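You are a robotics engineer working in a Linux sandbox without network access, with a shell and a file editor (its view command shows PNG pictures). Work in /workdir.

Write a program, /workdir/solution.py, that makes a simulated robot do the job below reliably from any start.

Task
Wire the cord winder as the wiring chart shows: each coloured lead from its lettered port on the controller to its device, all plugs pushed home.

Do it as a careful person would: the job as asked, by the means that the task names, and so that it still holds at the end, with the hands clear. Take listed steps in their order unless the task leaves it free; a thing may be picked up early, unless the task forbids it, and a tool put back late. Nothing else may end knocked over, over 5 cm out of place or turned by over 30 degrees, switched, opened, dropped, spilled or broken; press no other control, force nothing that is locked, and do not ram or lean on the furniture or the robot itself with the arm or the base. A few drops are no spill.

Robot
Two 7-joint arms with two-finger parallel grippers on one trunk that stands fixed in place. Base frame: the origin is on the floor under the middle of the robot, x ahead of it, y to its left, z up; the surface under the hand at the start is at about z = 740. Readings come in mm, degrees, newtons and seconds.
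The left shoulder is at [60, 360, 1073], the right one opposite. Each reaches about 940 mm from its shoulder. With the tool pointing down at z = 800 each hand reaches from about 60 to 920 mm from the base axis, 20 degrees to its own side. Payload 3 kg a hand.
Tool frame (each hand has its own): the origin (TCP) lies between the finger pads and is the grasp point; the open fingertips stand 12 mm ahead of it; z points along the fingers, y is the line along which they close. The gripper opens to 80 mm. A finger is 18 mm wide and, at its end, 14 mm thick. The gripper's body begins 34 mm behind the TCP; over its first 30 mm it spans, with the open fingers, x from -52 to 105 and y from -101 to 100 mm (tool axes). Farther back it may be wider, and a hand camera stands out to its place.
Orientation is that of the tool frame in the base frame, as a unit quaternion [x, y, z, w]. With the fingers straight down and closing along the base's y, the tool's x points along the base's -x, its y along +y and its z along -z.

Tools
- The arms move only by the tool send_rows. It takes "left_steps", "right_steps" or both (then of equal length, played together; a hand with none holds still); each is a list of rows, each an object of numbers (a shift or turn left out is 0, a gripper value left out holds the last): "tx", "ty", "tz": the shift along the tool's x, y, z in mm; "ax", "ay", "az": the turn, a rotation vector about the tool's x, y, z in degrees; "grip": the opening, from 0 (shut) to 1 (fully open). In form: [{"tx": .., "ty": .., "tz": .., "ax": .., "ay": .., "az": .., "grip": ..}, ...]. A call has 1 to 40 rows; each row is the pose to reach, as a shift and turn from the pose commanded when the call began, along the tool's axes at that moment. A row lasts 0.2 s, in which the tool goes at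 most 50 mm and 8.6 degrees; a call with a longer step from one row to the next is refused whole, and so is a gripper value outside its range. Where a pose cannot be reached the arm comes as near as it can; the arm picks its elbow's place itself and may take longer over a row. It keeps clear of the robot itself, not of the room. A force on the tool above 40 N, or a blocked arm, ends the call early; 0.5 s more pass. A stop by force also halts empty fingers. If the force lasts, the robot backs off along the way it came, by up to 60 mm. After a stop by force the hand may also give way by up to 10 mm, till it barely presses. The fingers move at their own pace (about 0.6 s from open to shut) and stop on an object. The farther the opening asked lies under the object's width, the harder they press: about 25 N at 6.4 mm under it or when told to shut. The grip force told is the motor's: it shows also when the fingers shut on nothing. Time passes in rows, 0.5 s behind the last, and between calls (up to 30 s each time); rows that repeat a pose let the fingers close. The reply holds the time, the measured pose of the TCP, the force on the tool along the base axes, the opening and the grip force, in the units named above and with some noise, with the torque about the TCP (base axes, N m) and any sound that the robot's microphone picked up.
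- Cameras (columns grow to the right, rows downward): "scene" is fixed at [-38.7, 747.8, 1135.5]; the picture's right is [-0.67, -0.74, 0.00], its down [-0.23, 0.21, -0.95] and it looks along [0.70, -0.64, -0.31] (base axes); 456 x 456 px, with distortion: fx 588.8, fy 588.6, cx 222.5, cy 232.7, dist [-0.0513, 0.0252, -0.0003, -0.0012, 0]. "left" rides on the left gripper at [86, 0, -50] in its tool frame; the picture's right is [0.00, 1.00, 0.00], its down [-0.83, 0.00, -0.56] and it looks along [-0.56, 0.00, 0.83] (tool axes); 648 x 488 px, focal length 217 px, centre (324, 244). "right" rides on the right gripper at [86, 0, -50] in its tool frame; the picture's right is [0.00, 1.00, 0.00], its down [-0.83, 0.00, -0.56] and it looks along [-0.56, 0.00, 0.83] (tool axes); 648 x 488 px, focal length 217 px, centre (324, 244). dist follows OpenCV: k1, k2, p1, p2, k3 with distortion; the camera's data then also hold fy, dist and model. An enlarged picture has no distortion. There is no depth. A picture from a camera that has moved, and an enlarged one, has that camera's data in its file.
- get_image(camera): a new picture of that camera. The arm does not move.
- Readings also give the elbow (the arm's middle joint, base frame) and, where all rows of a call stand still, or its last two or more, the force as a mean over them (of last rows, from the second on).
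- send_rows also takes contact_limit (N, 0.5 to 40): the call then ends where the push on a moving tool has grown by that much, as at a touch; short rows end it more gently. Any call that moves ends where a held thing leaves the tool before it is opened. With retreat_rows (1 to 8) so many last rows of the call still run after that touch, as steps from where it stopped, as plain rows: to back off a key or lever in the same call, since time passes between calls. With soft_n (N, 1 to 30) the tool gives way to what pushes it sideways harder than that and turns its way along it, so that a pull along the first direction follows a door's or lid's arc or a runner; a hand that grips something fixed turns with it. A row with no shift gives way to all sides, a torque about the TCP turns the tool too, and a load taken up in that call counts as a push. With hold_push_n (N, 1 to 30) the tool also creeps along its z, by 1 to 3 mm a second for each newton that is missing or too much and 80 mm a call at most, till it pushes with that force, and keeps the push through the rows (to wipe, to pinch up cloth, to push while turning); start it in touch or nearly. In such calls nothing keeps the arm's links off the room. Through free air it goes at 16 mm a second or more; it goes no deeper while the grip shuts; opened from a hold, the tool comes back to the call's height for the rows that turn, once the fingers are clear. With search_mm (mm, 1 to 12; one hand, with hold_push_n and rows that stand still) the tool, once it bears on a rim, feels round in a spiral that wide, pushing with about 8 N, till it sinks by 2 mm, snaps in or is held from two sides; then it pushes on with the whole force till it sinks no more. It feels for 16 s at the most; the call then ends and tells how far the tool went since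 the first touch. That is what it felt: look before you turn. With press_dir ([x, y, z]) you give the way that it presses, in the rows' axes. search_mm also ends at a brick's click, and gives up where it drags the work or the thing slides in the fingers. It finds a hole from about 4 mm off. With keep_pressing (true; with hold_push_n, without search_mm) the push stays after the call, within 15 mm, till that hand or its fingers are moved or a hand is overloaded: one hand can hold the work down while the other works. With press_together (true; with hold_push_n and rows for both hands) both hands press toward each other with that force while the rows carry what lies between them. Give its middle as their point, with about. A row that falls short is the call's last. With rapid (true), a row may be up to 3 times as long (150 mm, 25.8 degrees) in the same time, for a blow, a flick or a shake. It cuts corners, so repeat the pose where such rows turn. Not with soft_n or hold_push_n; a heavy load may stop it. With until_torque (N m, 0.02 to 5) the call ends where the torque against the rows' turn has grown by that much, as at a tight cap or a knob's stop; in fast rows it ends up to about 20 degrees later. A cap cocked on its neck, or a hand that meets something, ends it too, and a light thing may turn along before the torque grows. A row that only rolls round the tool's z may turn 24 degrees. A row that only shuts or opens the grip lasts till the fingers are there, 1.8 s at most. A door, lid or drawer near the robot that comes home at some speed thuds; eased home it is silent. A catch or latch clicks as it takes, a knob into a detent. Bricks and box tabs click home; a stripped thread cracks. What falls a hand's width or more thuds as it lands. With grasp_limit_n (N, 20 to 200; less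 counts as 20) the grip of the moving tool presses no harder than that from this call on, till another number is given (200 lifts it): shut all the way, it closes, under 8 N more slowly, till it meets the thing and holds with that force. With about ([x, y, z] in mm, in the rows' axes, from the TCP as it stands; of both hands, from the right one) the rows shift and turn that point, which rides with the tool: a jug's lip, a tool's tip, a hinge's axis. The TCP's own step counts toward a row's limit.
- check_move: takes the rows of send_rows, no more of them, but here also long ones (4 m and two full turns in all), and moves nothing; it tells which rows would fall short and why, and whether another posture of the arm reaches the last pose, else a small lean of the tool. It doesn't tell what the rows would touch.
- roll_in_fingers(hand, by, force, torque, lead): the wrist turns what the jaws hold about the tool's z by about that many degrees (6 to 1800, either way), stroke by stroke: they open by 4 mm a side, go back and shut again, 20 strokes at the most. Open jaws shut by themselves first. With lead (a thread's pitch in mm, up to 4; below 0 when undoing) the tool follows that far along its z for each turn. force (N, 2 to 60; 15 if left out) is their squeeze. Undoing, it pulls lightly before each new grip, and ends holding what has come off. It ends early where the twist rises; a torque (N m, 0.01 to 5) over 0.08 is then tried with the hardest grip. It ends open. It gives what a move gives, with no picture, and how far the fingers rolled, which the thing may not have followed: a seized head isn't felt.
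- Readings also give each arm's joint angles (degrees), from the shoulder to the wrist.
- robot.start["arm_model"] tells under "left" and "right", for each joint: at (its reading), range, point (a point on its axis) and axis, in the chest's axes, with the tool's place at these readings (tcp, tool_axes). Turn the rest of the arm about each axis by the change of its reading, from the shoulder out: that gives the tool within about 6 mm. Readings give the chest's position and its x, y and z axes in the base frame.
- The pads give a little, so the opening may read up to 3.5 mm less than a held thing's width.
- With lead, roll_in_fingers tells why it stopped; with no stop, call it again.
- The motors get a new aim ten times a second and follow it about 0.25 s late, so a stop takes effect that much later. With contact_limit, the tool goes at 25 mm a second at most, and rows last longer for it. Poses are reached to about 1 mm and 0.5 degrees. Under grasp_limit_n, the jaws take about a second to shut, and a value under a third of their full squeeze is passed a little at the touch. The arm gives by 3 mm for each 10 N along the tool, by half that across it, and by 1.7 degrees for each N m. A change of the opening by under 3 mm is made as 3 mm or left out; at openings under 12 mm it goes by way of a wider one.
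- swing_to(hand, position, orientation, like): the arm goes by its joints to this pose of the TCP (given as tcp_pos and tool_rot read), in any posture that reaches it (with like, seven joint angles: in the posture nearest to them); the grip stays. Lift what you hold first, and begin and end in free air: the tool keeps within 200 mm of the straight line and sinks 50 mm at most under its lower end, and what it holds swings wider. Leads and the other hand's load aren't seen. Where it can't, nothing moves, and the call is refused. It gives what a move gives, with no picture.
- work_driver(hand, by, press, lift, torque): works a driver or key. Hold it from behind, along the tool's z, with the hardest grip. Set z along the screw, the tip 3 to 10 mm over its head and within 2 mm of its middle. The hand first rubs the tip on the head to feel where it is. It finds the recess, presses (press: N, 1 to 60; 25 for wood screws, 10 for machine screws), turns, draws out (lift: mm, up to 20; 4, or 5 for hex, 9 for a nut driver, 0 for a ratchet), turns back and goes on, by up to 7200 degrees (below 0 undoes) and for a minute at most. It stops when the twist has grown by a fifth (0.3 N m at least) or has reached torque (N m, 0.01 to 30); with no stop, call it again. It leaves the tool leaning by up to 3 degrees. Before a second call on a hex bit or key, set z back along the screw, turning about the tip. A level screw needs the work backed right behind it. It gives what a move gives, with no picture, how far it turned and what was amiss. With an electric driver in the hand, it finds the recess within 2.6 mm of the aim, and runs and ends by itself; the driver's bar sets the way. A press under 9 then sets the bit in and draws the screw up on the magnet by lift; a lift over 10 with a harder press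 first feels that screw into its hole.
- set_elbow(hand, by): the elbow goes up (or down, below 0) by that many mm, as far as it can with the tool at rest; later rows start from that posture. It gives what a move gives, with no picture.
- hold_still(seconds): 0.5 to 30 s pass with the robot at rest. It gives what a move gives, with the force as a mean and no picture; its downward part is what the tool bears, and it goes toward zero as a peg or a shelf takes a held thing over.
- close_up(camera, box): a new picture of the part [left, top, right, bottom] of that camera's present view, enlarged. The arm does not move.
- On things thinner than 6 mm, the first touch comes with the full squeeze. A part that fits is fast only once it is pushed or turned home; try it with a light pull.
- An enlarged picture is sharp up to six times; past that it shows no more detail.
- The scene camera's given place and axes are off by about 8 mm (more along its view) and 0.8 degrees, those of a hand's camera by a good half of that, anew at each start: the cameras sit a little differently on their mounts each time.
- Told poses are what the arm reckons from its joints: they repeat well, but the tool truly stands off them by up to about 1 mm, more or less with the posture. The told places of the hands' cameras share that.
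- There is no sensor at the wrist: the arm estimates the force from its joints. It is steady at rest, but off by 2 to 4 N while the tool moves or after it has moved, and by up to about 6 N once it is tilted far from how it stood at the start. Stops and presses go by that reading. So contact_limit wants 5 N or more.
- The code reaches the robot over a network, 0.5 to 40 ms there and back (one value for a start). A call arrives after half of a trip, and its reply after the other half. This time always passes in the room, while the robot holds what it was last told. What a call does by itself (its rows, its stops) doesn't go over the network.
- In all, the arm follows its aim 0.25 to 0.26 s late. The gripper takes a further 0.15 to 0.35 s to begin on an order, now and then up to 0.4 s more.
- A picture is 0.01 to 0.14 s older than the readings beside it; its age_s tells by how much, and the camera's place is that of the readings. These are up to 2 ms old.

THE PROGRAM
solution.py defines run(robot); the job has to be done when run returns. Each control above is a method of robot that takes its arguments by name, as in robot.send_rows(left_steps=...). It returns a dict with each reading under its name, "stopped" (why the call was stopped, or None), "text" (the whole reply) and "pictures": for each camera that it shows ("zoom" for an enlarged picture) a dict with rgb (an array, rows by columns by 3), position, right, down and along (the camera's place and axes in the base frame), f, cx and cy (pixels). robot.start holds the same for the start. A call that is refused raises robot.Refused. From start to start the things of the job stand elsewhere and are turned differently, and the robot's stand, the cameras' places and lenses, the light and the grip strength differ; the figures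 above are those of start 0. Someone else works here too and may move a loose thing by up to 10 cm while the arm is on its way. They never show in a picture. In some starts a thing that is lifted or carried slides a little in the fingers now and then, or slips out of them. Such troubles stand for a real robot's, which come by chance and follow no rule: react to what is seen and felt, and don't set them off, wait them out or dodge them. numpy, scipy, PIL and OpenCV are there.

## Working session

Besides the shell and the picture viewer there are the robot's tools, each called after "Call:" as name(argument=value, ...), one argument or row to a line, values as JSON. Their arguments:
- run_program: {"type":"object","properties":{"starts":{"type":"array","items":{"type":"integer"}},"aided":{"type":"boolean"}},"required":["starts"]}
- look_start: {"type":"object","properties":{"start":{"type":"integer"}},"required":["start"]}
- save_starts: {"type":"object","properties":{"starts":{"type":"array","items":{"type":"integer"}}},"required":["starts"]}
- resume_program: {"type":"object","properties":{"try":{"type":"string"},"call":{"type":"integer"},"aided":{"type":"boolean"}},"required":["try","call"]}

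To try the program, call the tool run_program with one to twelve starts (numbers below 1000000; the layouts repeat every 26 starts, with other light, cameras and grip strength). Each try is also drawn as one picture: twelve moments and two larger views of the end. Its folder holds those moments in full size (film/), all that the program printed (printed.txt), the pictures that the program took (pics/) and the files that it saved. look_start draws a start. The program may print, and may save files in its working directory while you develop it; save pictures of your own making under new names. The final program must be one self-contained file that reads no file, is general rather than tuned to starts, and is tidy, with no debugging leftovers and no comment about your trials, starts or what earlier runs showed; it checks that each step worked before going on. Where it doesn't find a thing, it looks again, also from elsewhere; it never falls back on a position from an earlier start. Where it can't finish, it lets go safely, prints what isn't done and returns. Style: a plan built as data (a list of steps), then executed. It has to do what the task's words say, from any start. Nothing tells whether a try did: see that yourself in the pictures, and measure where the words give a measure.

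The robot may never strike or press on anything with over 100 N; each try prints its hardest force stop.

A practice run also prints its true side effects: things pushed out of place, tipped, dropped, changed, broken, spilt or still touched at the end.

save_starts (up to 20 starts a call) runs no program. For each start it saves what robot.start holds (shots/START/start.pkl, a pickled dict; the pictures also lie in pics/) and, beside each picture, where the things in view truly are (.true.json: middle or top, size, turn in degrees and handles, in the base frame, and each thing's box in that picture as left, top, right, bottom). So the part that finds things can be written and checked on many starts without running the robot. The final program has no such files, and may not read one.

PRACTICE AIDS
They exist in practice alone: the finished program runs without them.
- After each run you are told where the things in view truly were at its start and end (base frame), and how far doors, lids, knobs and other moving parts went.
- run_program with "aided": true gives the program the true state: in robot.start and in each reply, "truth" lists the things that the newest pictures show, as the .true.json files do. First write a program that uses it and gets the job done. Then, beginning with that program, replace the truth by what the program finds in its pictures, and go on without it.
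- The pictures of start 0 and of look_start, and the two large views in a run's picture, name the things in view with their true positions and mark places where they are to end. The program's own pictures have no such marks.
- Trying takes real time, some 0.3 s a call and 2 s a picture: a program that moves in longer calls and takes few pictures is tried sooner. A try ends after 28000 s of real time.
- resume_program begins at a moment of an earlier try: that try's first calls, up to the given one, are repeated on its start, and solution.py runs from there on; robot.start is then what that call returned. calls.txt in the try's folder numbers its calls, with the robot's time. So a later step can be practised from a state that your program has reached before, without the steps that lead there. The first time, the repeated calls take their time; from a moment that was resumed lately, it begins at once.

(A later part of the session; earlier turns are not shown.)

View /workdir/dev/m_scene0.png

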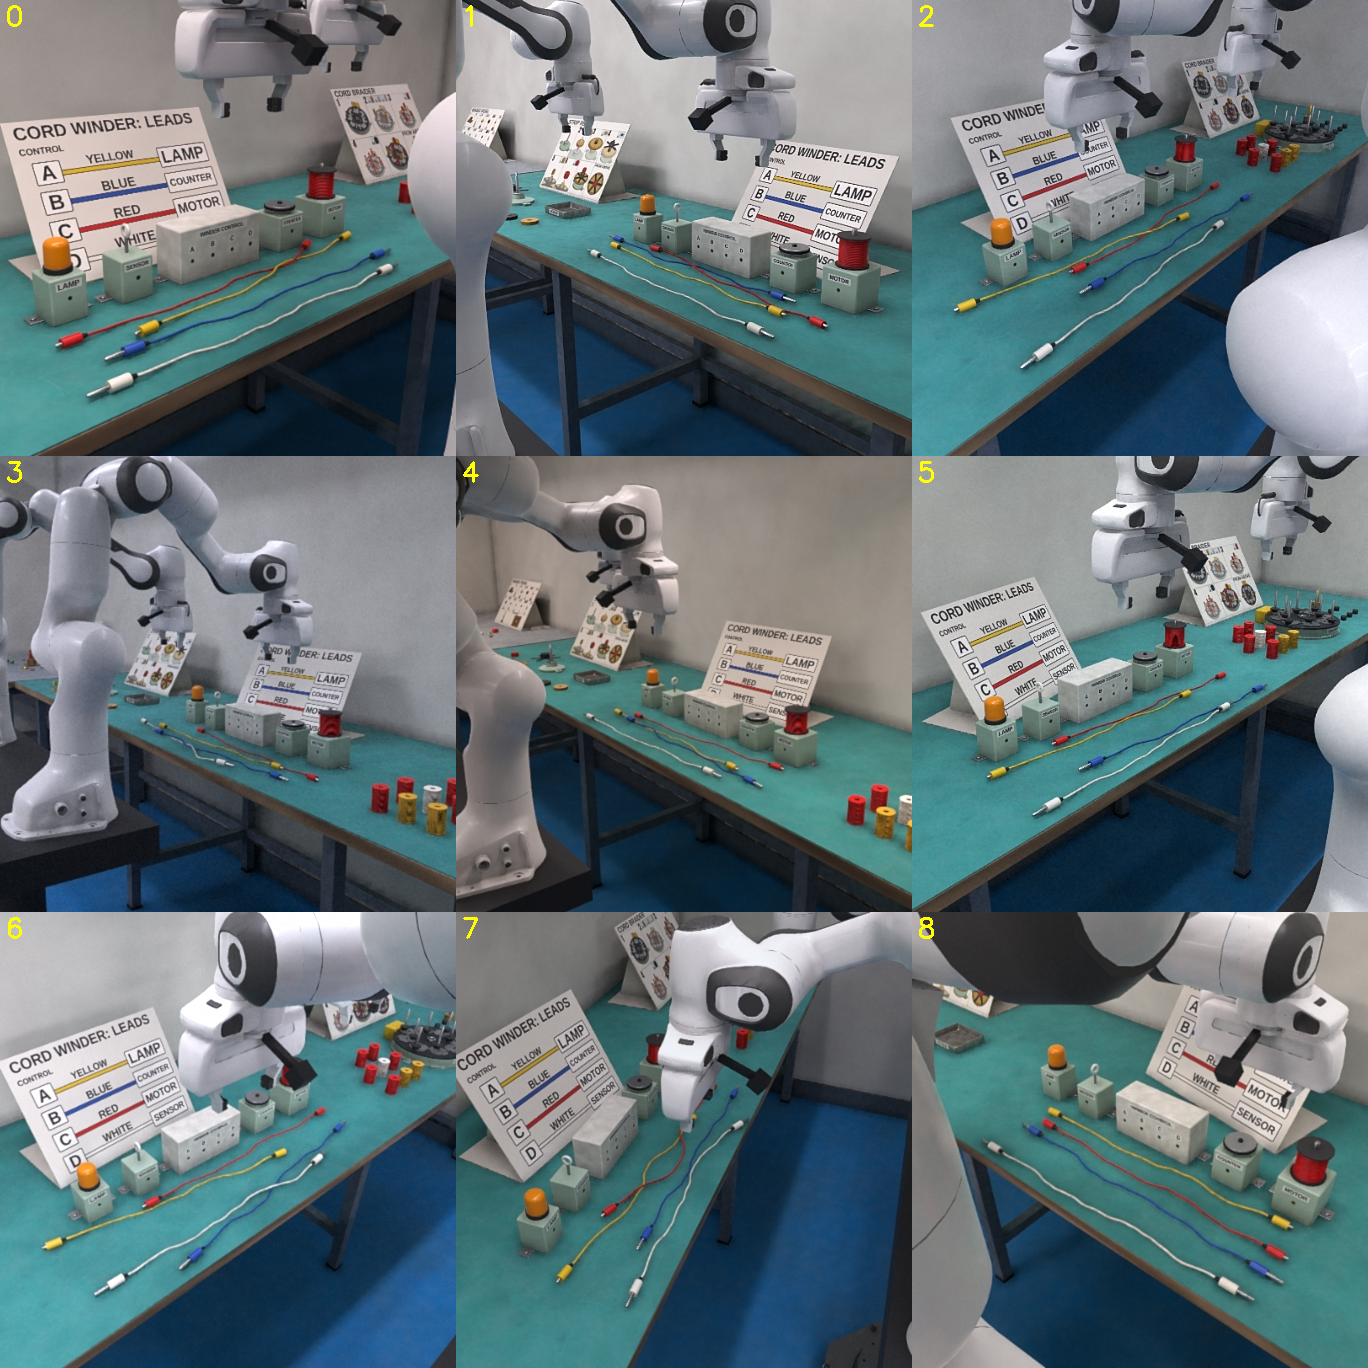

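View /workdir/dev/m_scene1.png

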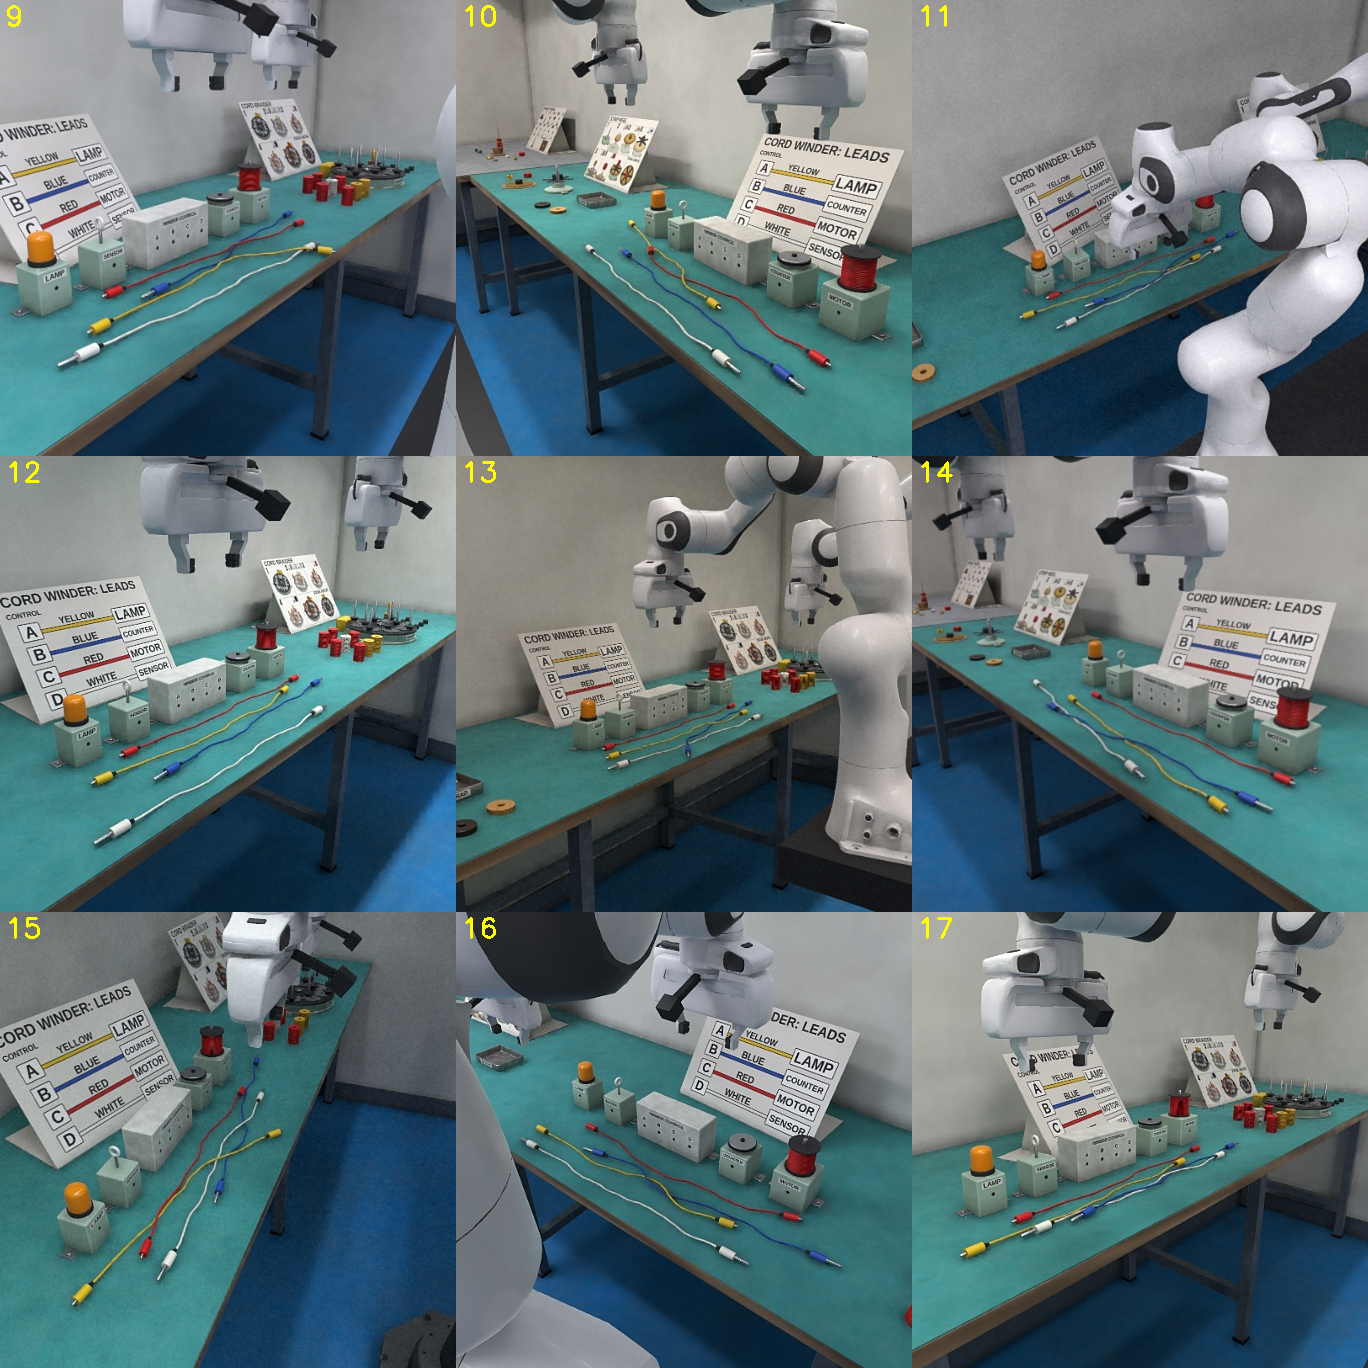

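View /workdir/dev/m_scene2.png

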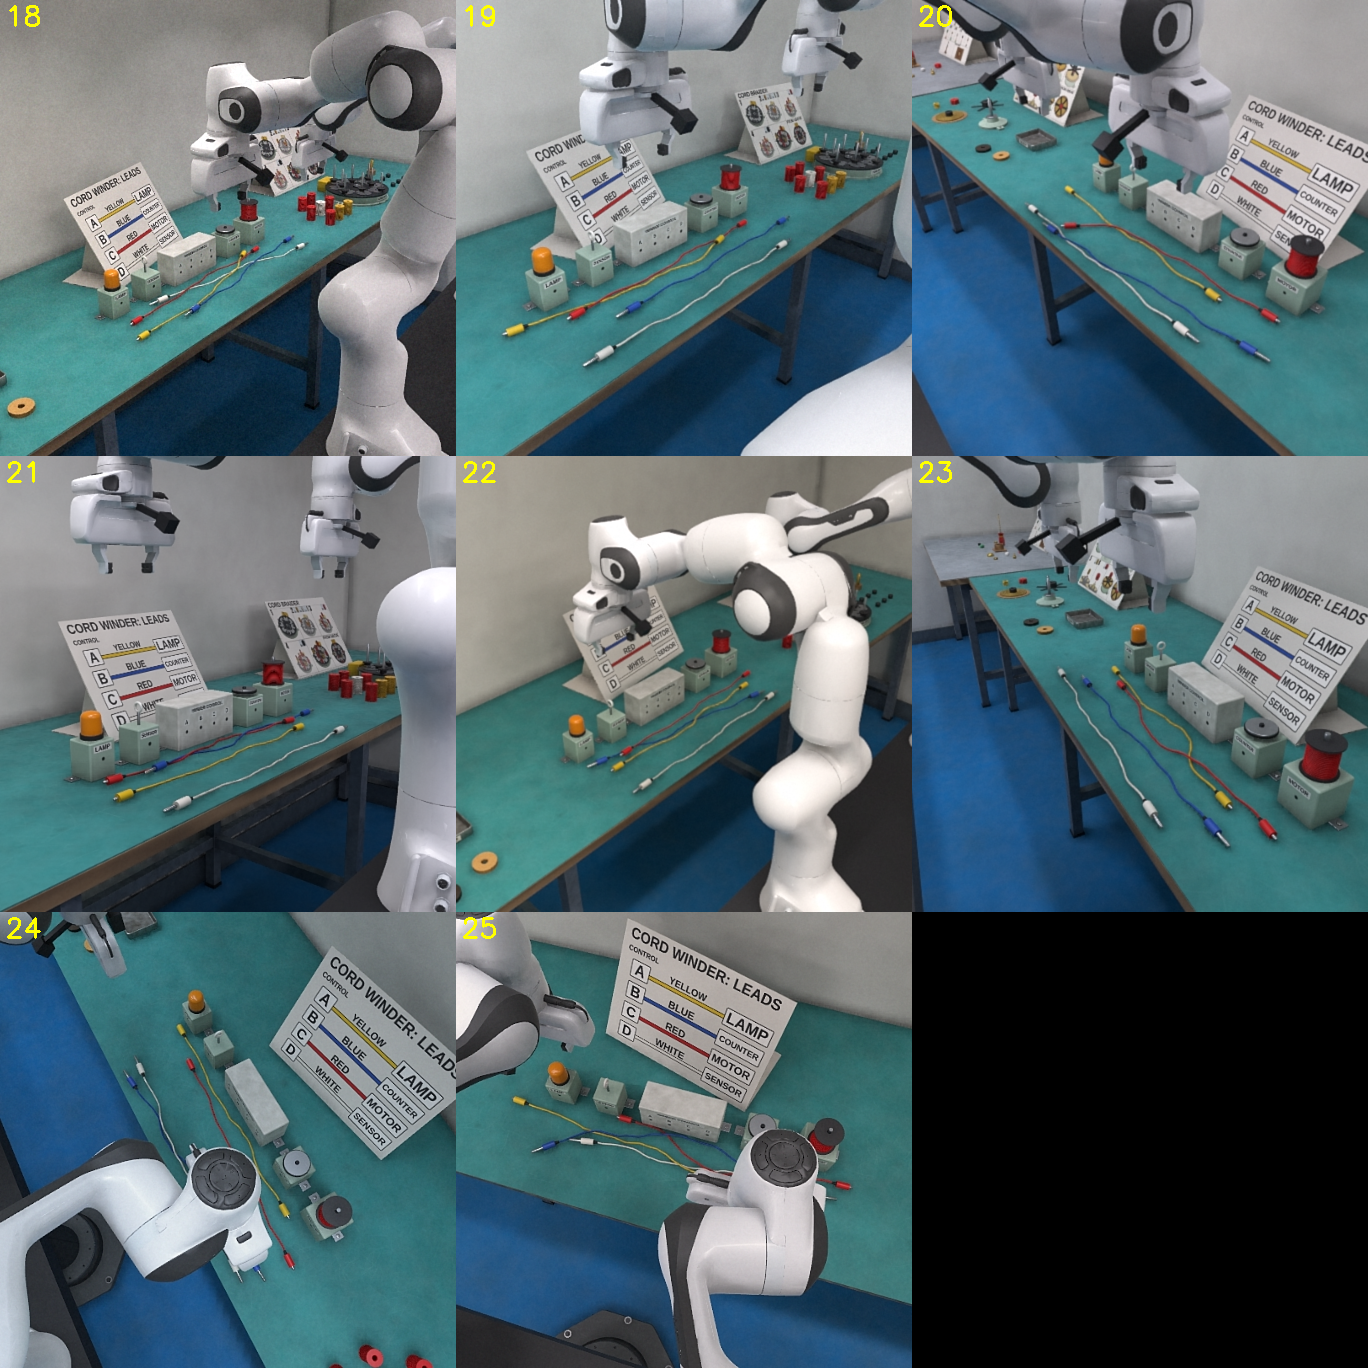

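View /workdir/dev/m_left0.png

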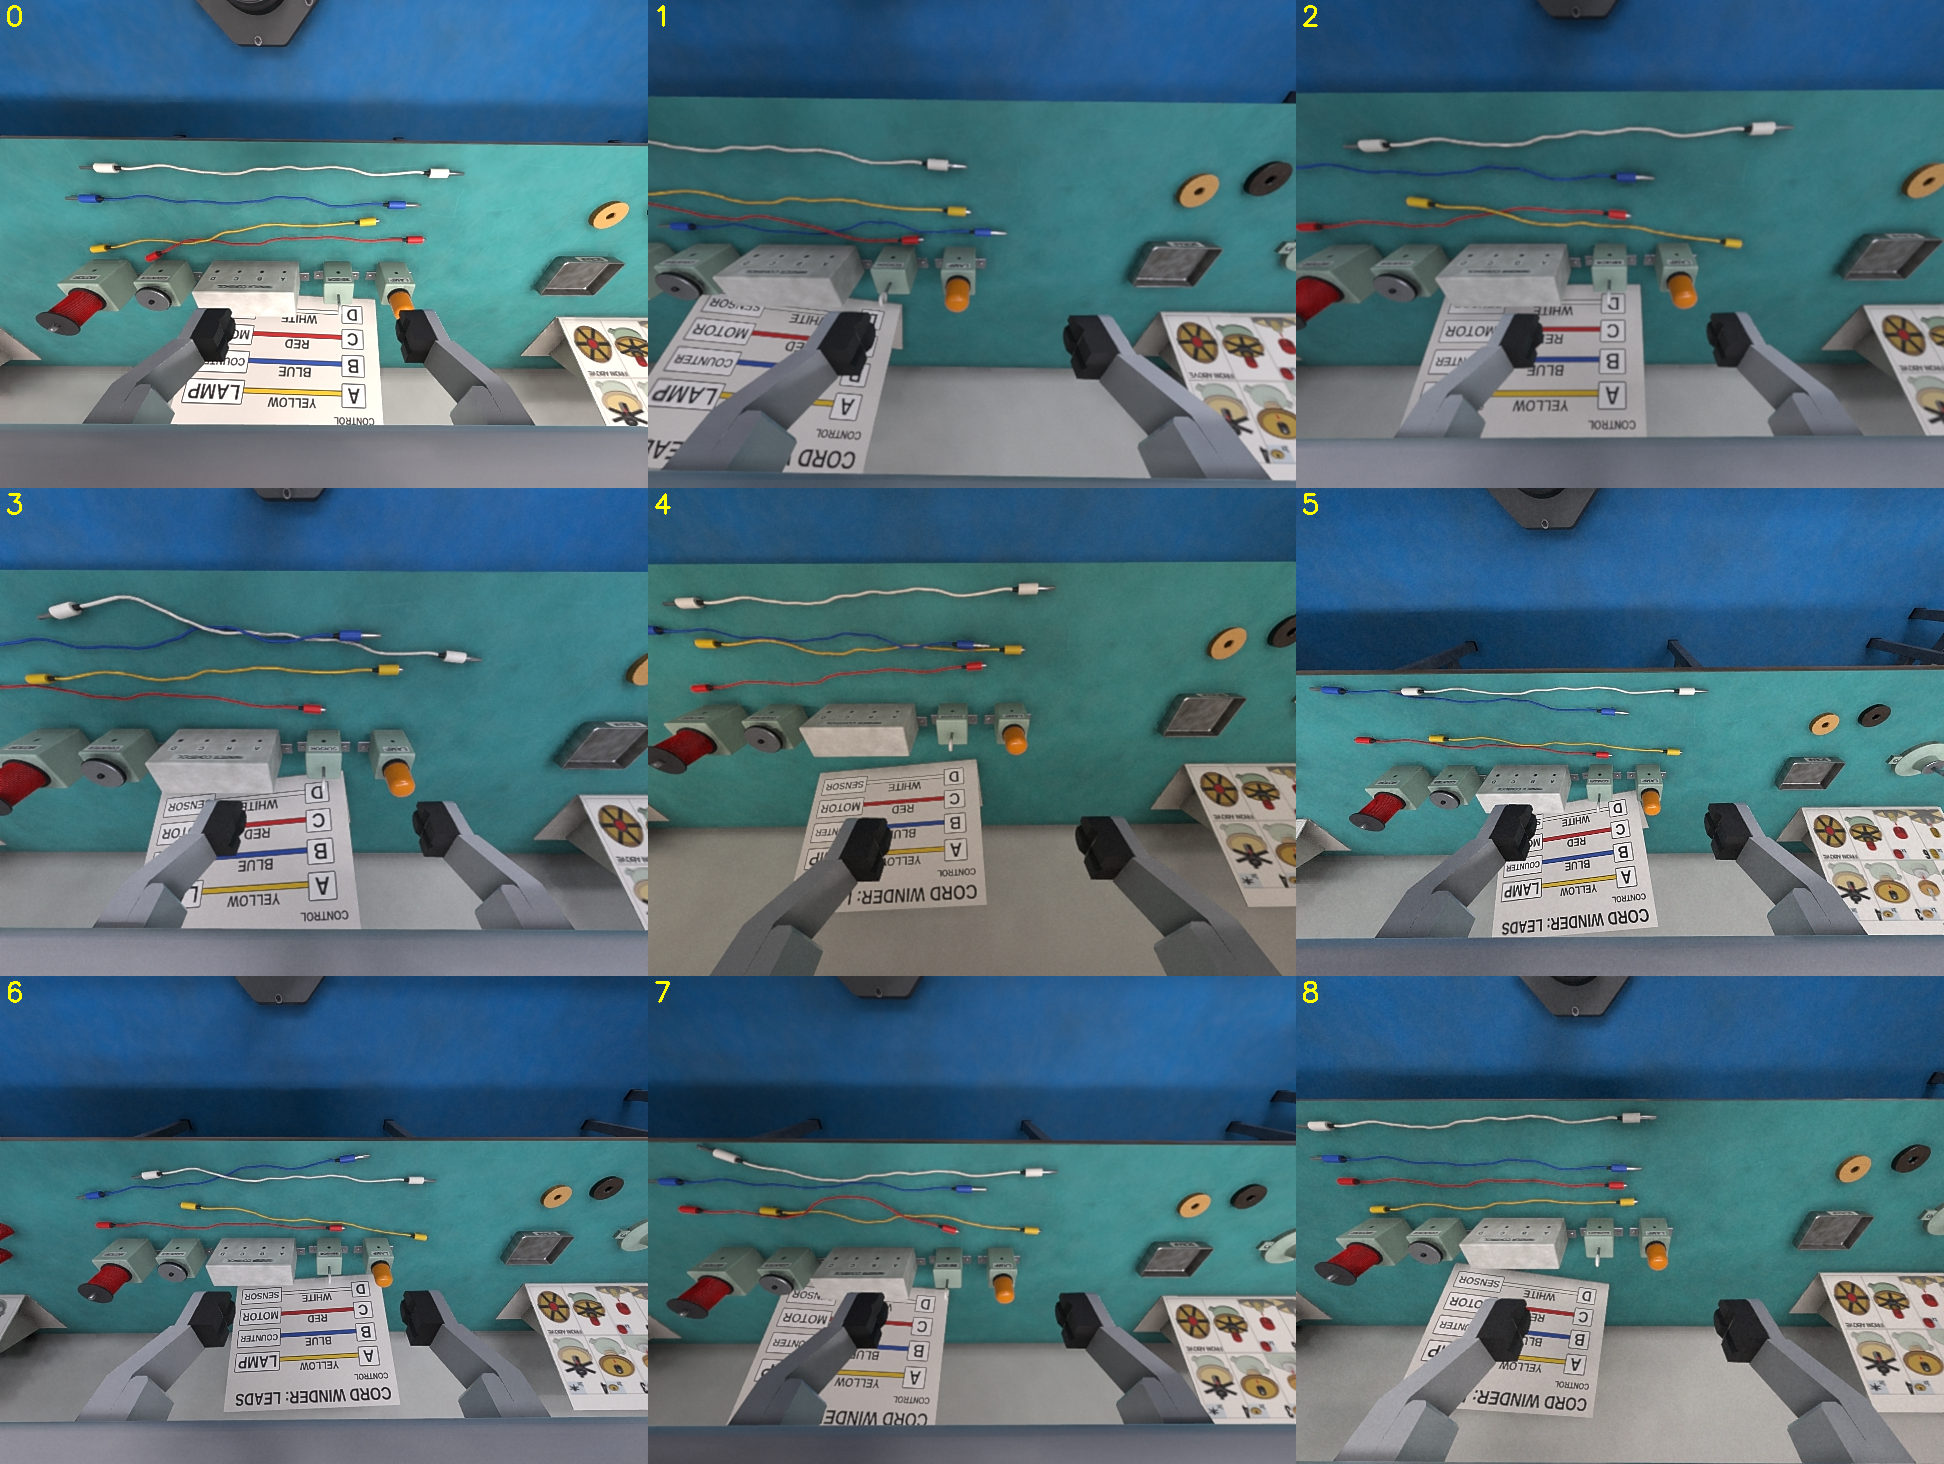

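```bash
cd /workdir; cat > dev/tr.py <<'E'
import json
def truth(i):
    T={}
    for c in ['scene','left','right']:
        for t in json.load(open(f'/workdir/shots/{i}/pics/000_{c}.true.json'))['things']:
            T[(t['name'],tuple(t['centre']))]=t
    return list(T.values())
if __name__=='__main__':
  names=set()
  for i in range(26):
    T=truth(i); names|={t['name'] for t in T}
    print(i,' | '.join(f"{t['name'][0]} {t['centre'][0]:.0f},{t['centre'][1]:.0f},{t['centre'][2]:.0f} y{t['yaw']:.0f}" for t in sorted(T,key=lambda t:(t['name'],-t['centre'][1])) if 'plug' in t['name']))
  print(names)
E
python3 dev/tr.py
```

```text
0 b 550,382,747 y1 | b 544,-194,747 y1 | r 626,424,747 y2 | r 673,-124,748 y-144 | w 492,441,747 y1 | w 489,-135,747 y175 | y 586,323,747 y-174 | y 654,-227,747 y9
1 b 751,293,747 y0 | b 746,-279,747 y2 | r 769,147,747 y-176 | r 697,-401,747 y-7 | w 631,219,747 y-3 | w 594,-356,747 y171 | y 709,236,747 y3 | y 681,-319,747 y-1
2 b 558,159,747 y0 | b 539,-417,747 y0 | r 623,134,747 y-6 | r 644,-420,747 y-178 | w 491,348,747 y3 | w 510,-228,747 y177 | y 685,351,747 y171 | y 599,-198,747 y-10
3 b 522,167,747 y-1 | b 536,-404,747 y-179 | r 641,100,747 y-4 | r 599,-454,747 y175 | w 552,325,747 y-6 | w 493,-241,747 y-169 | y 572,220,747 y10 | y 588,-336,747 y3
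4 b 667,158,747 y-3 | b 638,-416,747 y177 | r 706,164,747 y5 | r 748,-390,747 y-176 | w 581,260,747 y3 | w 599,-316,747 y177 | y 676,235,747 y179 | y 662,-319,747 y-1
5 b 631,255,747 y-3 | b 575,-318,747 y-3 | r 751,226,747 y-5 | r 701,-327,747 y174 | w 584,415,747 y1 | w 580,-161,747 y174 | y 744,399,747 y3 | y 698,-155,747 y-3
6 b 578,214,747 y10 | b 662,-355,747 y11 | r 752,187,747 y-1 | r 741,-369,747 y178 | w 627,362,747 y0 | w 615,-211,747 y-172 | y 781,400,747 y-2 | y 688,-148,747 y-8
7 b 631,317,747 y0 | b 618,-259,747 y1 | r 729,273,747 y-19 | r 681,-257,747 y172 | w 596,447,747 y2 | w 565,-122,747 y155 | y 732,453,747 y174 | y 683,-95,747 y-5
8 b 566,173,747 y0 | b 545,-403,747 y0 | r 602,157,747 y0 | r 594,-398,747 y179 | w 473,194,747 y2 | w 486,-382,747 y176 | y 642,180,747 y-179 | y 661,-375,747 y3
9 b 605,153,747 y-1 | b 657,-418,747 y10 | r 658,199,747 y-4 | r 593,-353,747 y171 | w 547,360,747 y-5 | w 492,-213,747 y174 | y 586,293,747 y1 | y 457,-203,749 y146
10 b 566,151,747 y-2 | b 523,-423,747 y-2 | r 624,125,747 y-29 | r 596,-418,747 y175 | w 505,231,747 y-2 | w 476,-344,747 y176 | y 693,352,747 y167 | y 576,-187,747 y-5
11 b 665,300,747 y176 | b 720,-265,747 y5 | r 759,379,747 y-2 | r 732,-176,747 y177 | w 632,408,747 y6 | w 679,-166,747 y101 | y 722,477,747 y-4 | y 681,-72,747 y-179
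12 b 649,176,747 y4 | b 672,-399,747 y5 | r 755,173,747 y-2 | r 734,-382,747 y177 | w 589,341,747 y0 | w 578,-235,747 y174 | y 717,263,747 y174 | y 707,-289,747 y10
13 b 572,190,747 y35 | b 714,-359,747 y-172 | r 759,277,747 y-2 | r 737,-278,747 y177 | w 644,366,747 y-3 | w 599,-208,747 y3 | y 702,323,747 y-4 | y 661,-229,747 y180
14 b 618,143,747 y-1 | b 660,-428,747 y-177 | r 748,137,747 y1 | r 756,-419,747 y-180 | w 675,338,747 y-9 | w 579,-230,747 y-5 | y 684,153,747 y170 | y 610,-398,747 y-7
15 b 643,199,747 y17 | b 744,-363,747 y12 | r 708,377,747 y10 | r 726,-177,747 y179 | w 658,397,747 y1 | w 673,-176,747 y-177 | y 757,496,747 y172 | y 595,-24,747 y-38
16 b 566,111,747 y-166 | b 598,-454,747 y6 | r 632,191,747 y0 | r 659,-357,747 y-163 | w 490,259,747 y2 | w 501,-316,747 y176 | y 546,282,747 y180 | y 565,-263,747 y12
17 b 655,135,747 y-170 | b 680,-436,747 y0 | r 722,220,747 y2 | r 736,-335,747 y-179 | w 668,228,747 y2 | w 660,-346,747 y180 | y 683,337,747 y8 | y 701,-219,747 y4
18 b 651,165,747 y-179 | b 713,-406,747 y1 | r 731,292,747 y3 | r 753,-262,747 y-177 | w 760,177,747 y-8 | w 646,-382,747 y171 | y 665,332,747 y-177 | y 762,-210,747 y22
19 b 615,147,747 y1 | b 616,-429,747 y4 | r 680,228,748 y-2 | r 688,-327,747 y-180 | w 551,268,747 y0 | w 539,-308,747 y174 | y 723,340,747 y-10 | y 673,-208,747 y-167
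20 b 572,206,747 y3 | b 648,-365,747 y-173 | r 617,182,747 y54 | r 743,-332,747 y-178 | w 584,322,747 y4 | w 588,-254,747 y10 | y 715,334,747 y179 | y 703,-221,747 y-1
21 b 641,249,747 y3 | b 641,-318,747 y-180 | r 656,341,747 y-6 | r 631,-211,748 y171 | w 486,355,747 y2 | w 491,-221,747 y175 | y 584,383,747 y179 | y 580,-173,747 y0
22 b 698,332,747 y-5 | b 589,-230,747 y-12 | r 678,248,747 y2 | r 689,-307,747 y-179 | w 542,319,747 y2 | w 551,-257,747 y176 | y 646,309,747 y-1 | y 650,-243,747 y179
23 b 604,270,747 y2 | b 599,-306,747 y1 | r 675,207,747 y0 | r 675,-339,747 y172 | w 563,350,747 y-2 | w 529,-225,747 y171 | y 698,289,747 y-3 | y 653,-253,747 y177
24 b 528,169,748 y8 | b 583,-404,748 y-179 | r 688,131,747 y-3 | r 658,-424,747 y176 | w 566,194,747 y176 | w 540,-381,747 y-2 | y 714,237,747 y7 | y 708,-318,747 y1
25 b 562,237,747 y39 | b 630,-307,748 y159 | r 684,74,747 y0 | r 665,-462,747 y-180 | w 602,154,747 y10 | w 626,-421,747 y-177 | y 658,342,747 y175 | y 603,-209,747 y0
{'blue plug', 'red bobbin', 'white plug', 'red plug', 'white bobbin', 'white lead', 'wiring chart', 'red lead', 'gold bobbin', 'yellow plug', 'blue lead', 'yellow lead'}
```

```bash
cd /workdir; cat > dev/explore1.py <<'E'
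import numpy as np, pickle, time, os
from scipy.spatial.transform import Rotation as Rot
DOWN=np.diag([-1.,1.,-1.])
def ori(yaw=0,tilt=0):
    return Rot.from_euler('z',yaw,degrees=True).as_matrix()@Rot.from_euler('y',-tilt,degrees=True).as_matrix()@DOWN
class B:
    def __init__(s,robot): s.r=robot; s.last=robot.start; s.log=[]
    def pose(s,h): return np.array(s.last[h+'_tcp_pos']),Rot.from_quat(s.last[h+'_tool_rot']).as_matrix()
    def move(s,h,p,R,grip=None,step=30,**kw):
        p0,R0=s.pose(h); d=R0.T@(np.array(p,float)-p0); a=Rot.from_matrix(R0.T@R).as_rotvec(degrees=True)
        n=int(max(1,np.ceil(np.linalg.norm(d)/step),np.ceil(np.linalg.norm(a)/7)))
        rows=[]
        for i in range(1,n+1):
            r=dict(zip(['tx','ty','tz','ax','ay','az'],map(float,np.r_[d,a]*i/n)))
            if grip is not None: r['grip']=grip
            rows.append(r)
        t=time.time()
        s.last=s.r.send_rows(**{h+'_steps':rows},**kw)
        print('move',h,p,'->',s.last[h+'_tcp_pos'],s.last['stopped'],list(s.last.get('pictures',{})),round(time.time()-t,1))
        return s.last
    def pic(s,cam,box=None,tag=''):
        t=time.time()
        r=s.r.get_image(camera=cam) if box is None else s.r.close_up(camera=cam,box=box)
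        p=list(r['pictures'].values())[0]
        print('pic',cam,box,{k:(v if k!='rgb' else v.shape) for k,v in p.items()},round(time.time()-t,1))
        s.log.append(dict(tag=tag,cam=cam,box=box,pic=p,read={k:v for k,v in r.items() if k!='pictures'},last={k:v for k,v in s.last.items() if k!='pictures'}))
        return p
def run(robot):
    print(os.getcwd(), [a for a in dir(robot) if not a.startswith('_')])
    b=B(robot)
    r=b.move('right',[520,-350,1000],ori())
    print(r['text'])
    b.move('left',[560,330,860],ori())
    b.pic('left')
    b.move('left',[600,373,810],ori(0,20))
    b.pic('left'); b.pic('left',[224,150,424,300])
    print(b.log[-1]['read'])
    b.move('left',[600,260,810],ori(0,20))
    b.pic('left'); b.pic('left',[224,150,424,300])
    b.move('left',[600,80,810],ori(0,20))
    b.pic('left'); b.pic('left',[174,150,474,375])
    b.move('left',[560,400,800],ori(0,0),grip=0.2)
    b.pic('left')
    b.move('left',[520,400,900],ori(0,0),grip=0.0)
    b.pic('left'); b.pic('left',[224,280,424,430])
    b.move('right',[600,-110,810],ori(0,20))
    b.pic('right'); b.pic('right',[224,150,424,300])
    b.move('right',[600,-220,810],ori(0,20))
    b.pic('right'); b.pic('right',[224,150,424,300])
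    b.pic('scene')
    pickle.dump(b.log,open('log1.pkl','wb'))
E
cp dev/explore1.py solution.py
```

```text
(no output)
```

Call:
run_program(
  starts=[0],
  aided=true,
)

```text
start 0: the program ran to its end; ended at 17 s after 24 calls; force stops 0; side effects: none; picture: runs/004_start0/film.png
truly, at the start (base frame, mm): red lead middle [635.0, 146.0, 743.0]; red plug middle [626.0, 424.0, 747.0], turned 2.0 degrees; red plug middle [673.0, -124.0, 748.0], turned -144.0 degrees; blue lead middle [548.0, 95.0, 743.0]; blue plug middle [550.0, 382.0, 747.0], turned 1.0 degrees; blue plug middle [544.0, -194.0, 747.0], turned 1.0 degrees; yellow lead middle [618.0, 48.0, 744.0]; yellow plug middle [586.0, 323.0, 747.0], turned -174.0 degrees; yellow plug middle [654.0, -227.0, 747.0], turned 9.0 degrees; white lead middle [491.0, 153.0, 743.0]; white plug middle [492.0, 441.0, 747.0], turned 1.0 degrees; white plug middle [489.0, -135.0, 747.0], turned 175.0 degrees
truly, at the end (base frame, mm): red lead middle [635.0, 146.0, 743.0]; red plug middle [626.0, 424.0, 747.0], turned 2.0 degrees; red plug middle [673.0, -124.0, 748.0], turned -144.0 degrees; blue lead middle [548.0, 95.0, 743.0]; blue plug middle [550.0, 382.0, 747.0], turned 1.0 degrees; blue plug middle [544.0, -194.0, 747.0], turned 1.0 degrees; yellow lead middle [618.0, 48.0, 744.0]; yellow plug middle [586.0, 323.0, 747.0], turned -174.0 degrees; yellow plug middle [654.0, -227.0, 747.0], turned 9.0 degrees; white lead middle [491.0, 153.0, 743.0]; white plug middle [492.0, 441.0, 747.0], turned 1.0 degrees; white plug middle [489.0, -135.0, 747.0], turned 175.0 degrees; red bobbin middle [737.0, -597.0, 766.0], turned -90.0 degrees; new cork brake disc middle [567.0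, 780.0, 745.0], turned -90.0 degrees; wiring chart middle [889.0, 154.0, 873.0], turned -94.0 degrees
49]), 'down': array([ 8.263e-01, -5.000e-04,  5.633e-01]), 'along': array([ 0.5633, -0.0063, -0.8263]), 'f': 217.1, 'cx': 324.0, 'cy': 244.0, 'age_s': 0.117, 'rgb': (488, 648, 3)} 0.8
move left [520, 400, 900] -> [519.9, 400.6, 900.1] None [] 1.0
pic left None {'position': array([432.9, 400.4, 950.3]), 'right': array([0.0029, 1.    , 0.0017]), 'down': array([ 0.8281, -0.0033,  0.5605]), 'along': array([ 5.605e-01, -2.000e-04, -8.281e-01]), 'f': 217.1, 'cx': 324.0, 'cy': 244.0, 'age_s': 0.115, 'rgb': (488, 648, 3)} 0.6
pic left [224, 280, 424, 430] {'position': array([432.8, 400.4, 950.4]), 'right': array([0.0028, 1.    , 0.0016]), 'down': array([ 0.8281, -0.0032,  0.5606]), 'along': array([ 5.606e-01, -2.000e-04, -8.281e-01]), 'f': 703.4, 'cx': 324.0, 'cy': -115.6, 'age_s': 0.101, 'rgb': (488, 648, 3)} 0.6
move right [600, -110, 810] -> [599.9, -109.8, 810.1] None [] 2.0
pic right None {'position': array([ 503.1, -109.4,  827. ]), 'right': array([ 1.5e-03,  1.0e+00, -7.0e-04]), 'down': array([ 5.853e-01, -4.000e-04,  8.108e-01]), 'along': array([ 0.8108, -0.0017, -0.5853]), 'f': 217.1, 'cx': 324.0, 'cy': 244.0, 'age_s': 0.114, 'rgb': (488, 648, 3)} 0.6
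pic right [224, 150, 424, 300] {'position': array([ 502.7, -108.8,  827. ]), 'right': array([ 1.e-04,  1.e+00, -2.e-04]), 'down': array([5.849e-01, 1.000e-04, 8.111e-01]), 'along': array([ 8.111e-01, -4.000e-04, -5.849e-01]), 'f': 703.4, 'cx': 324.0, 'cy': 305.6, 'age_s': 0.1, 'rgb': (488, 648, 3)} 0.5
move right [600, -220, 810] -> [600.2, -219.8, 810.1] None [] 1.0
pic right None {'position': array([ 503.4, -220.3,  827.2]), 'right': array([-4.e-04,  1.e+00,  3.e-04]), 'down': array([0.5835, 0.    , 0.8121]), 'along': array([ 8.121e-01,  6.000e-04, -5.835e-01]), 'f': 217.1, 'cx': 324.0, 'cy': 244.0, 'age_s': 0.098, 'rgb': (488, 648, 3)} 0.9
pic right [224, 150, 424, 300] {'position': array([ 503.4, -220.4,  827.2]), 'right': array([-1.e-04,  1.e+00,  2.e-04]), 'down': array([ 5.835e-01, -1.000e-04,  8.121e-01]), 'along': array([ 8.121e-01,  3.000e-04, -5.835e-01]), 'f': 703.4, 'cx': 324.0, 'cy': 305.6, 'age_s': 0.118, 'rgb': (488, 648, 3)} 0.5
pic scene None {'position': array([ -38.7,  747.8, 1135.5]), 'right': array([-0.6723, -0.7403,  0.    ]), 'down': array([-0.2262,  0.2054, -0.9522]), 'along': array([ 0.7049, -0.6402, -0.3055]), 'f': 588.8, 'cx': 222.5, 'cy': 232.7, 'fy': 588.6, 'dist': array([-0.0513,  0.0252, -0.0003, -0.0012,  0.    ]), 'model': 'radial', 'age_s': 0.094, 'rgb': (456, 456, 3)} 0.5
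```

```bash
cd /workdir; ls . runs/004_start0 runs/004_start0/pics; cat runs/004_start0/calls.txt; cut -c1-1500 runs/004_start0/printed.txt | head -40
```

```text
.:
dev
pics
runs
shots
solution.py
start0

runs/004_start0:
calls.txt
film
film.png
log1.pkl
pics
printed.txt
solution.py

runs/004_start0/pics:
000_left.json
000_left.png
000_right.json
000_right.png
000_scene.json
000_scene.png
003_left.json
003_left.png
006_left.json
006_left.png
007_zoom.json
007_zoom.png
009_left.json
009_left.png
010_zoom.json
010_zoom.png
012_left.json
012_left.png
013_zoom.json
013_zoom.png
016_left.json
016_left.png
018_left.json
018_left.png
019_zoom.json
019_zoom.png
021_right.json
021_right.png
022_zoom.json
022_zoom.png
025_right.json
025_right.png
026_zoom.json
026_zoom.png
027_scene.json
027_scene.png
1 2.4 s send_rows
2 4.5 s send_rows
3 4.5 s get_image
4 5.6 s send_rows
5 5.6 s get_image
6 5.6 s close_up
7 7.1 s send_rows
8 7.2 s get_image
9 7.2 s close_up
10 9.1 s send_rows
11 9.1 s get_image
12 9.1 s close_up
13 11.8 s send_rows
14 11.8 s get_image
15 13.2 s send_rows
16 13.2 s get_image
17 13.2 s close_up
18 15.9 s send_rows
19 15.9 s get_image
20 15.9 s close_up
21 17.3 s send_rows
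22 17.3 s get_image
23 17.3 s close_up
24 17.3 s get_image
/workdir/runs/004_start0 ['Refused', 'start']
move right [520, -350, 1000] -> [519.7, -349.8, 1000.2] None [] 1.7
time: 2.4
left_tcp_pos: [477.7, 234.1, 1063.9]
left_tool_rot: [0.0, 1.0, 0.0, 0.0]
left_ft_force: [0.5, -0.2, 0.6]
left_ft_torque: [0.12, 0.07, -0.07]
left_width: 80.1
left_grip_force: 0.0
left_joint angles: [8.4, -18.9, 7.9, 139.8, 3.0, 58.9, 14.4]
left_elbow: [34.1, 351.9, 1397.8]
right_tcp_pos: [519.7, -349.8, 1000.2]
right_tool_rot: [0.0, 1.0, 0.002, 0.001]
right_ft_force: [0.4, 1.8, 0.5]
right_ft_torque: [-0.2, 0.01, 0.09]
right_width: 80.1
right_grip_force: 0.1
right_joint angles: [7.0, -9.7, -5.8, 140.9, -1.1, 48.6, 2.0]
right_elbow: [89.1, -365.0, 1398.1]
right joints allow a turn about the tool's z of: [120.0, -210.0]
chest position: [0.0, -0.0, 1073.0]
chest axes: [[1.0, 0.0, 0.0], [0.0, 1.0, -0.0001], [0.0, 0.0001, 1.0]]
move left [560, 330, 860] -> [560.3, 329.6, 860.9] None [] 1.5
pic left None {'position': array([473.3, 329.4, 910.8]), 'right': array([ 4.e-04,  1.e+00, -7.e-04]), 'down': array([8.278e-01, 1.000e-04, 5.611e-01]), 'along': array([ 5.611e-01, -8.000e-04, -8.278e-01]), 'f': 217.1, 'cx': 324.0, 'cy': 244.0, 'age_s': 0.1, 'rgb': (488, 648, 3)} 0.6
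move left [600, 373, 810] -> [599.3, 372.4, 810.1] None [] 0.8
pic left None {'position': array([500.2, 372.4, 828.3]), 'right': array([4.7e-03, 1.0e+00, 1.0e-04]), 'down': array([ 0.5895, -0.0029,  0.8077]), 'along': array([ 0.8077, -0.0038, -0.5895]), 'f': 217.1, 'cx': 324.0, 'cy': 244.0, 'age_s': 0.098, 'rgb': (488, 648, 3)} 0.8
pic left [224, 150, 424, 300] {'position': array([500.3, 372.5, 828.2]), 'right': array([4.5e-03, 1.0e+00, 2.0e-04]), 'down': array([ 0.5896, -0.0028,  0.8077]), 'along': array([ 0.8076, -0.0036, -0.5896]), 'f': 703.4, 'cx': 324.0, 'cy': 305.6, 'age_s': 0.094, 'rgb': (488, 648, 3)} 0.5
{'stopped': None, 'text': '3.24 times; it has an f, cx and cy of its own', '3.24 times; it has an f, cx and cy of its own': '', 'truth': [{'name': 'red lead', 'centre': [635.0, 146.0, 743.0], 'corners': [[663.0, -103.0, 748.0], [626.0, 401.0, 747.0], [626.0, 401.0, 747.0], [663.0, -103.0, 748.0]], 'top_z': 749.0}, {'name': 'red plug', 'centre': [626.0, 424.0, 747.0], 'size': [15.0, 15.0, 50.0], 'yaw': 2.0, 'tilt': 90, 'foot_top_z': [739.0, 756.0]}, {'name': 'red plug', 'centre': [673.0, -124.0, 748.0], 'size': [15.0, 15.0, 50.0], 'yaw': -144.0, 'tilt': 89, 'foot_top_z': [739.0, 757.0]}, {'name': 'blue lead', 'centre': [548.0, 95.0, 743.0], 'corners': [[544.0, -161.0, 747.0], [550.0, 349.0, 747.0], [550.0, 349.0, 747.0], [544.0, -161.0, 747.0]], 'top_z': 747.0}, {'name': 'blue plug', 'centre': [550.0, 382.0, 747.0], 'size': [15.0, 15.0, 70.0], 'yaw': 1.0, 'tilt': 90, 'foot_top_z': [740.0, 755.0]}, {'name': 'blue plug', 'centre': [544.0, -194.0, 747.0], 'size': [15.0, 15.0, 70.0], 'yaw': 1.0, 'tilt': 90, 'foot_top_z': [740.0, 755.0]}, {'name': 'yellow lead', 'centre': [618.0, 48.0, 744.0], 'corners': [[651.0, -204.0, 747.0], [588.0, 300.0, 747.0], [588.0, 300.0, 747.0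], [651.0, -204.0, 747.0]], 'top_z': 747.0}, {'name': 'yellow plug', 'centre': [586.0, 323.0, 747.0], 'size': [15.0, 15.0, 50.0], 'yaw': -174.0, 'tilt': 90, 'foot_top_z': [739.0, 756.0]}, {'name': 'yellow plug', 'centre': [654.0, -227.0, 747.0], 'size': [15.0, 15.0, 50.0], 'yaw': 9.0, 'tilt': 90, 'foot_top_z': [739
move left [600, 260, 810] -> [600.9, 261.3, 809.3] None [] 1.1
pic left None {'position': array([501.7, 260.7, 826.2]), 'right': array([-1.1e-03,  1.0e+00,  4.0e-04]), 'down': array([5.797e-01, 3.000e-04, 8.148e-01]), 'along': array([ 0.8148,  0.0012, -0.5797]), 'f': 217.1, 'cx': 324.0, 'cy': 244.0, 'age_s': 0.115, 'rgb': (488, 648, 3)} 0.6
pic left [224, 150, 424, 300] {'position': array([501.7, 260.9, 826.1]), 'right': array([-1.4e-03,  1.0e+00,  2.0e-04]), 'down': array([5.797e-01, 7.000e-04, 8.147e-01]), 'along': array([ 0.8147,  0.0013, -0.5797]), 'f': 703.4, 'cx': 324.0, 'cy': 305.6, 'age_s': 0.102, 'rgb': (488, 648, 3)} 0.5
move left [600, 80, 810] -> [600.9, 79.9, 809.5] None [] 1.5
pic left None {'position': array([501.7,  79.2, 827.2]), 'right': array([-0.0035,  1.    ,  0.005 ]), 'down': array([ 0.585, -0.002,  0.811]), 'along': array([ 0.811 ,  0.0057, -0.585 ]), 'f': 217.1, 'cx': 324.0, 'cy': 244.0, 'age_s': 0.099, 'rgb': (488, 648, 3)} 0.6
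pic left [174, 150, 474, 375] {'position': array([501.7,  79.2, 827.2]), 'right': array([-0.0033,  1.    ,  0.0049]), 'down': array([ 0.585 , -0.0021,  0.811 ]), 'along': array([ 0.811 ,  0.0055, -0.585 ]), 'f': 468.9, 'cx': 324.0, 'cy': 204.0, 'age_s': 0.119, 'rgb': (488, 648, 3)} 0.5
move left [560, 400, 800] -> [559.8, 399.4, 798.7] None [] 2.0
pic left None {'position': array([472.8, 399.7, 848.6]), 'right': array([ 0.0039,  1.    , -0.0049]), 'down': array([ 8.263e-01, -5.000e-04,  5.633e-01]), 'along': array([ 0.5633, -0.0063, -0.8263]), 'f': 217.1, 'cx': 324.0, 'cy': 244.0, 'age_s': 0.117, 'rgb': (488, 648, 3)} 0.8
move left [520, 400, 900] -> [519.9, 400.6, 900.1] None [] 1.0
pic left None {'position': array([432.9, 400.4, 950.3]), 'right': array([0.0029, 1.    , 0.0017]), 'down': array([ 0.8281, -0.0033,  0.5605]), 'along': array([ 5.605e-01, -2.000e-04, -8.281e-01]), 'f': 217.1, 'cx': 324.0, 'cy': 244.0, 'age_s': 0.115, 'rgb': (488, 648, 3)} 0.6
pic left [224, 280, 424, 430] {'position': array([432.8, 400.4, 950.4]), 'right': array([0.0028, 1.    , 0.0016]), 'down': array([ 0.8281, -0.0032,  0.5606]), 'along': array([ 5.606e-01, -2.000e-04, -8.281e-01]), 'f': 703.4, 'cx': 324.0, 'cy': -115.6, 'age_s': 0.101, 'rgb': (488, 648, 3)} 0.6
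move right [600, -110, 810] -> [599.9, -109.8, 810.1] None [] 2.0
```

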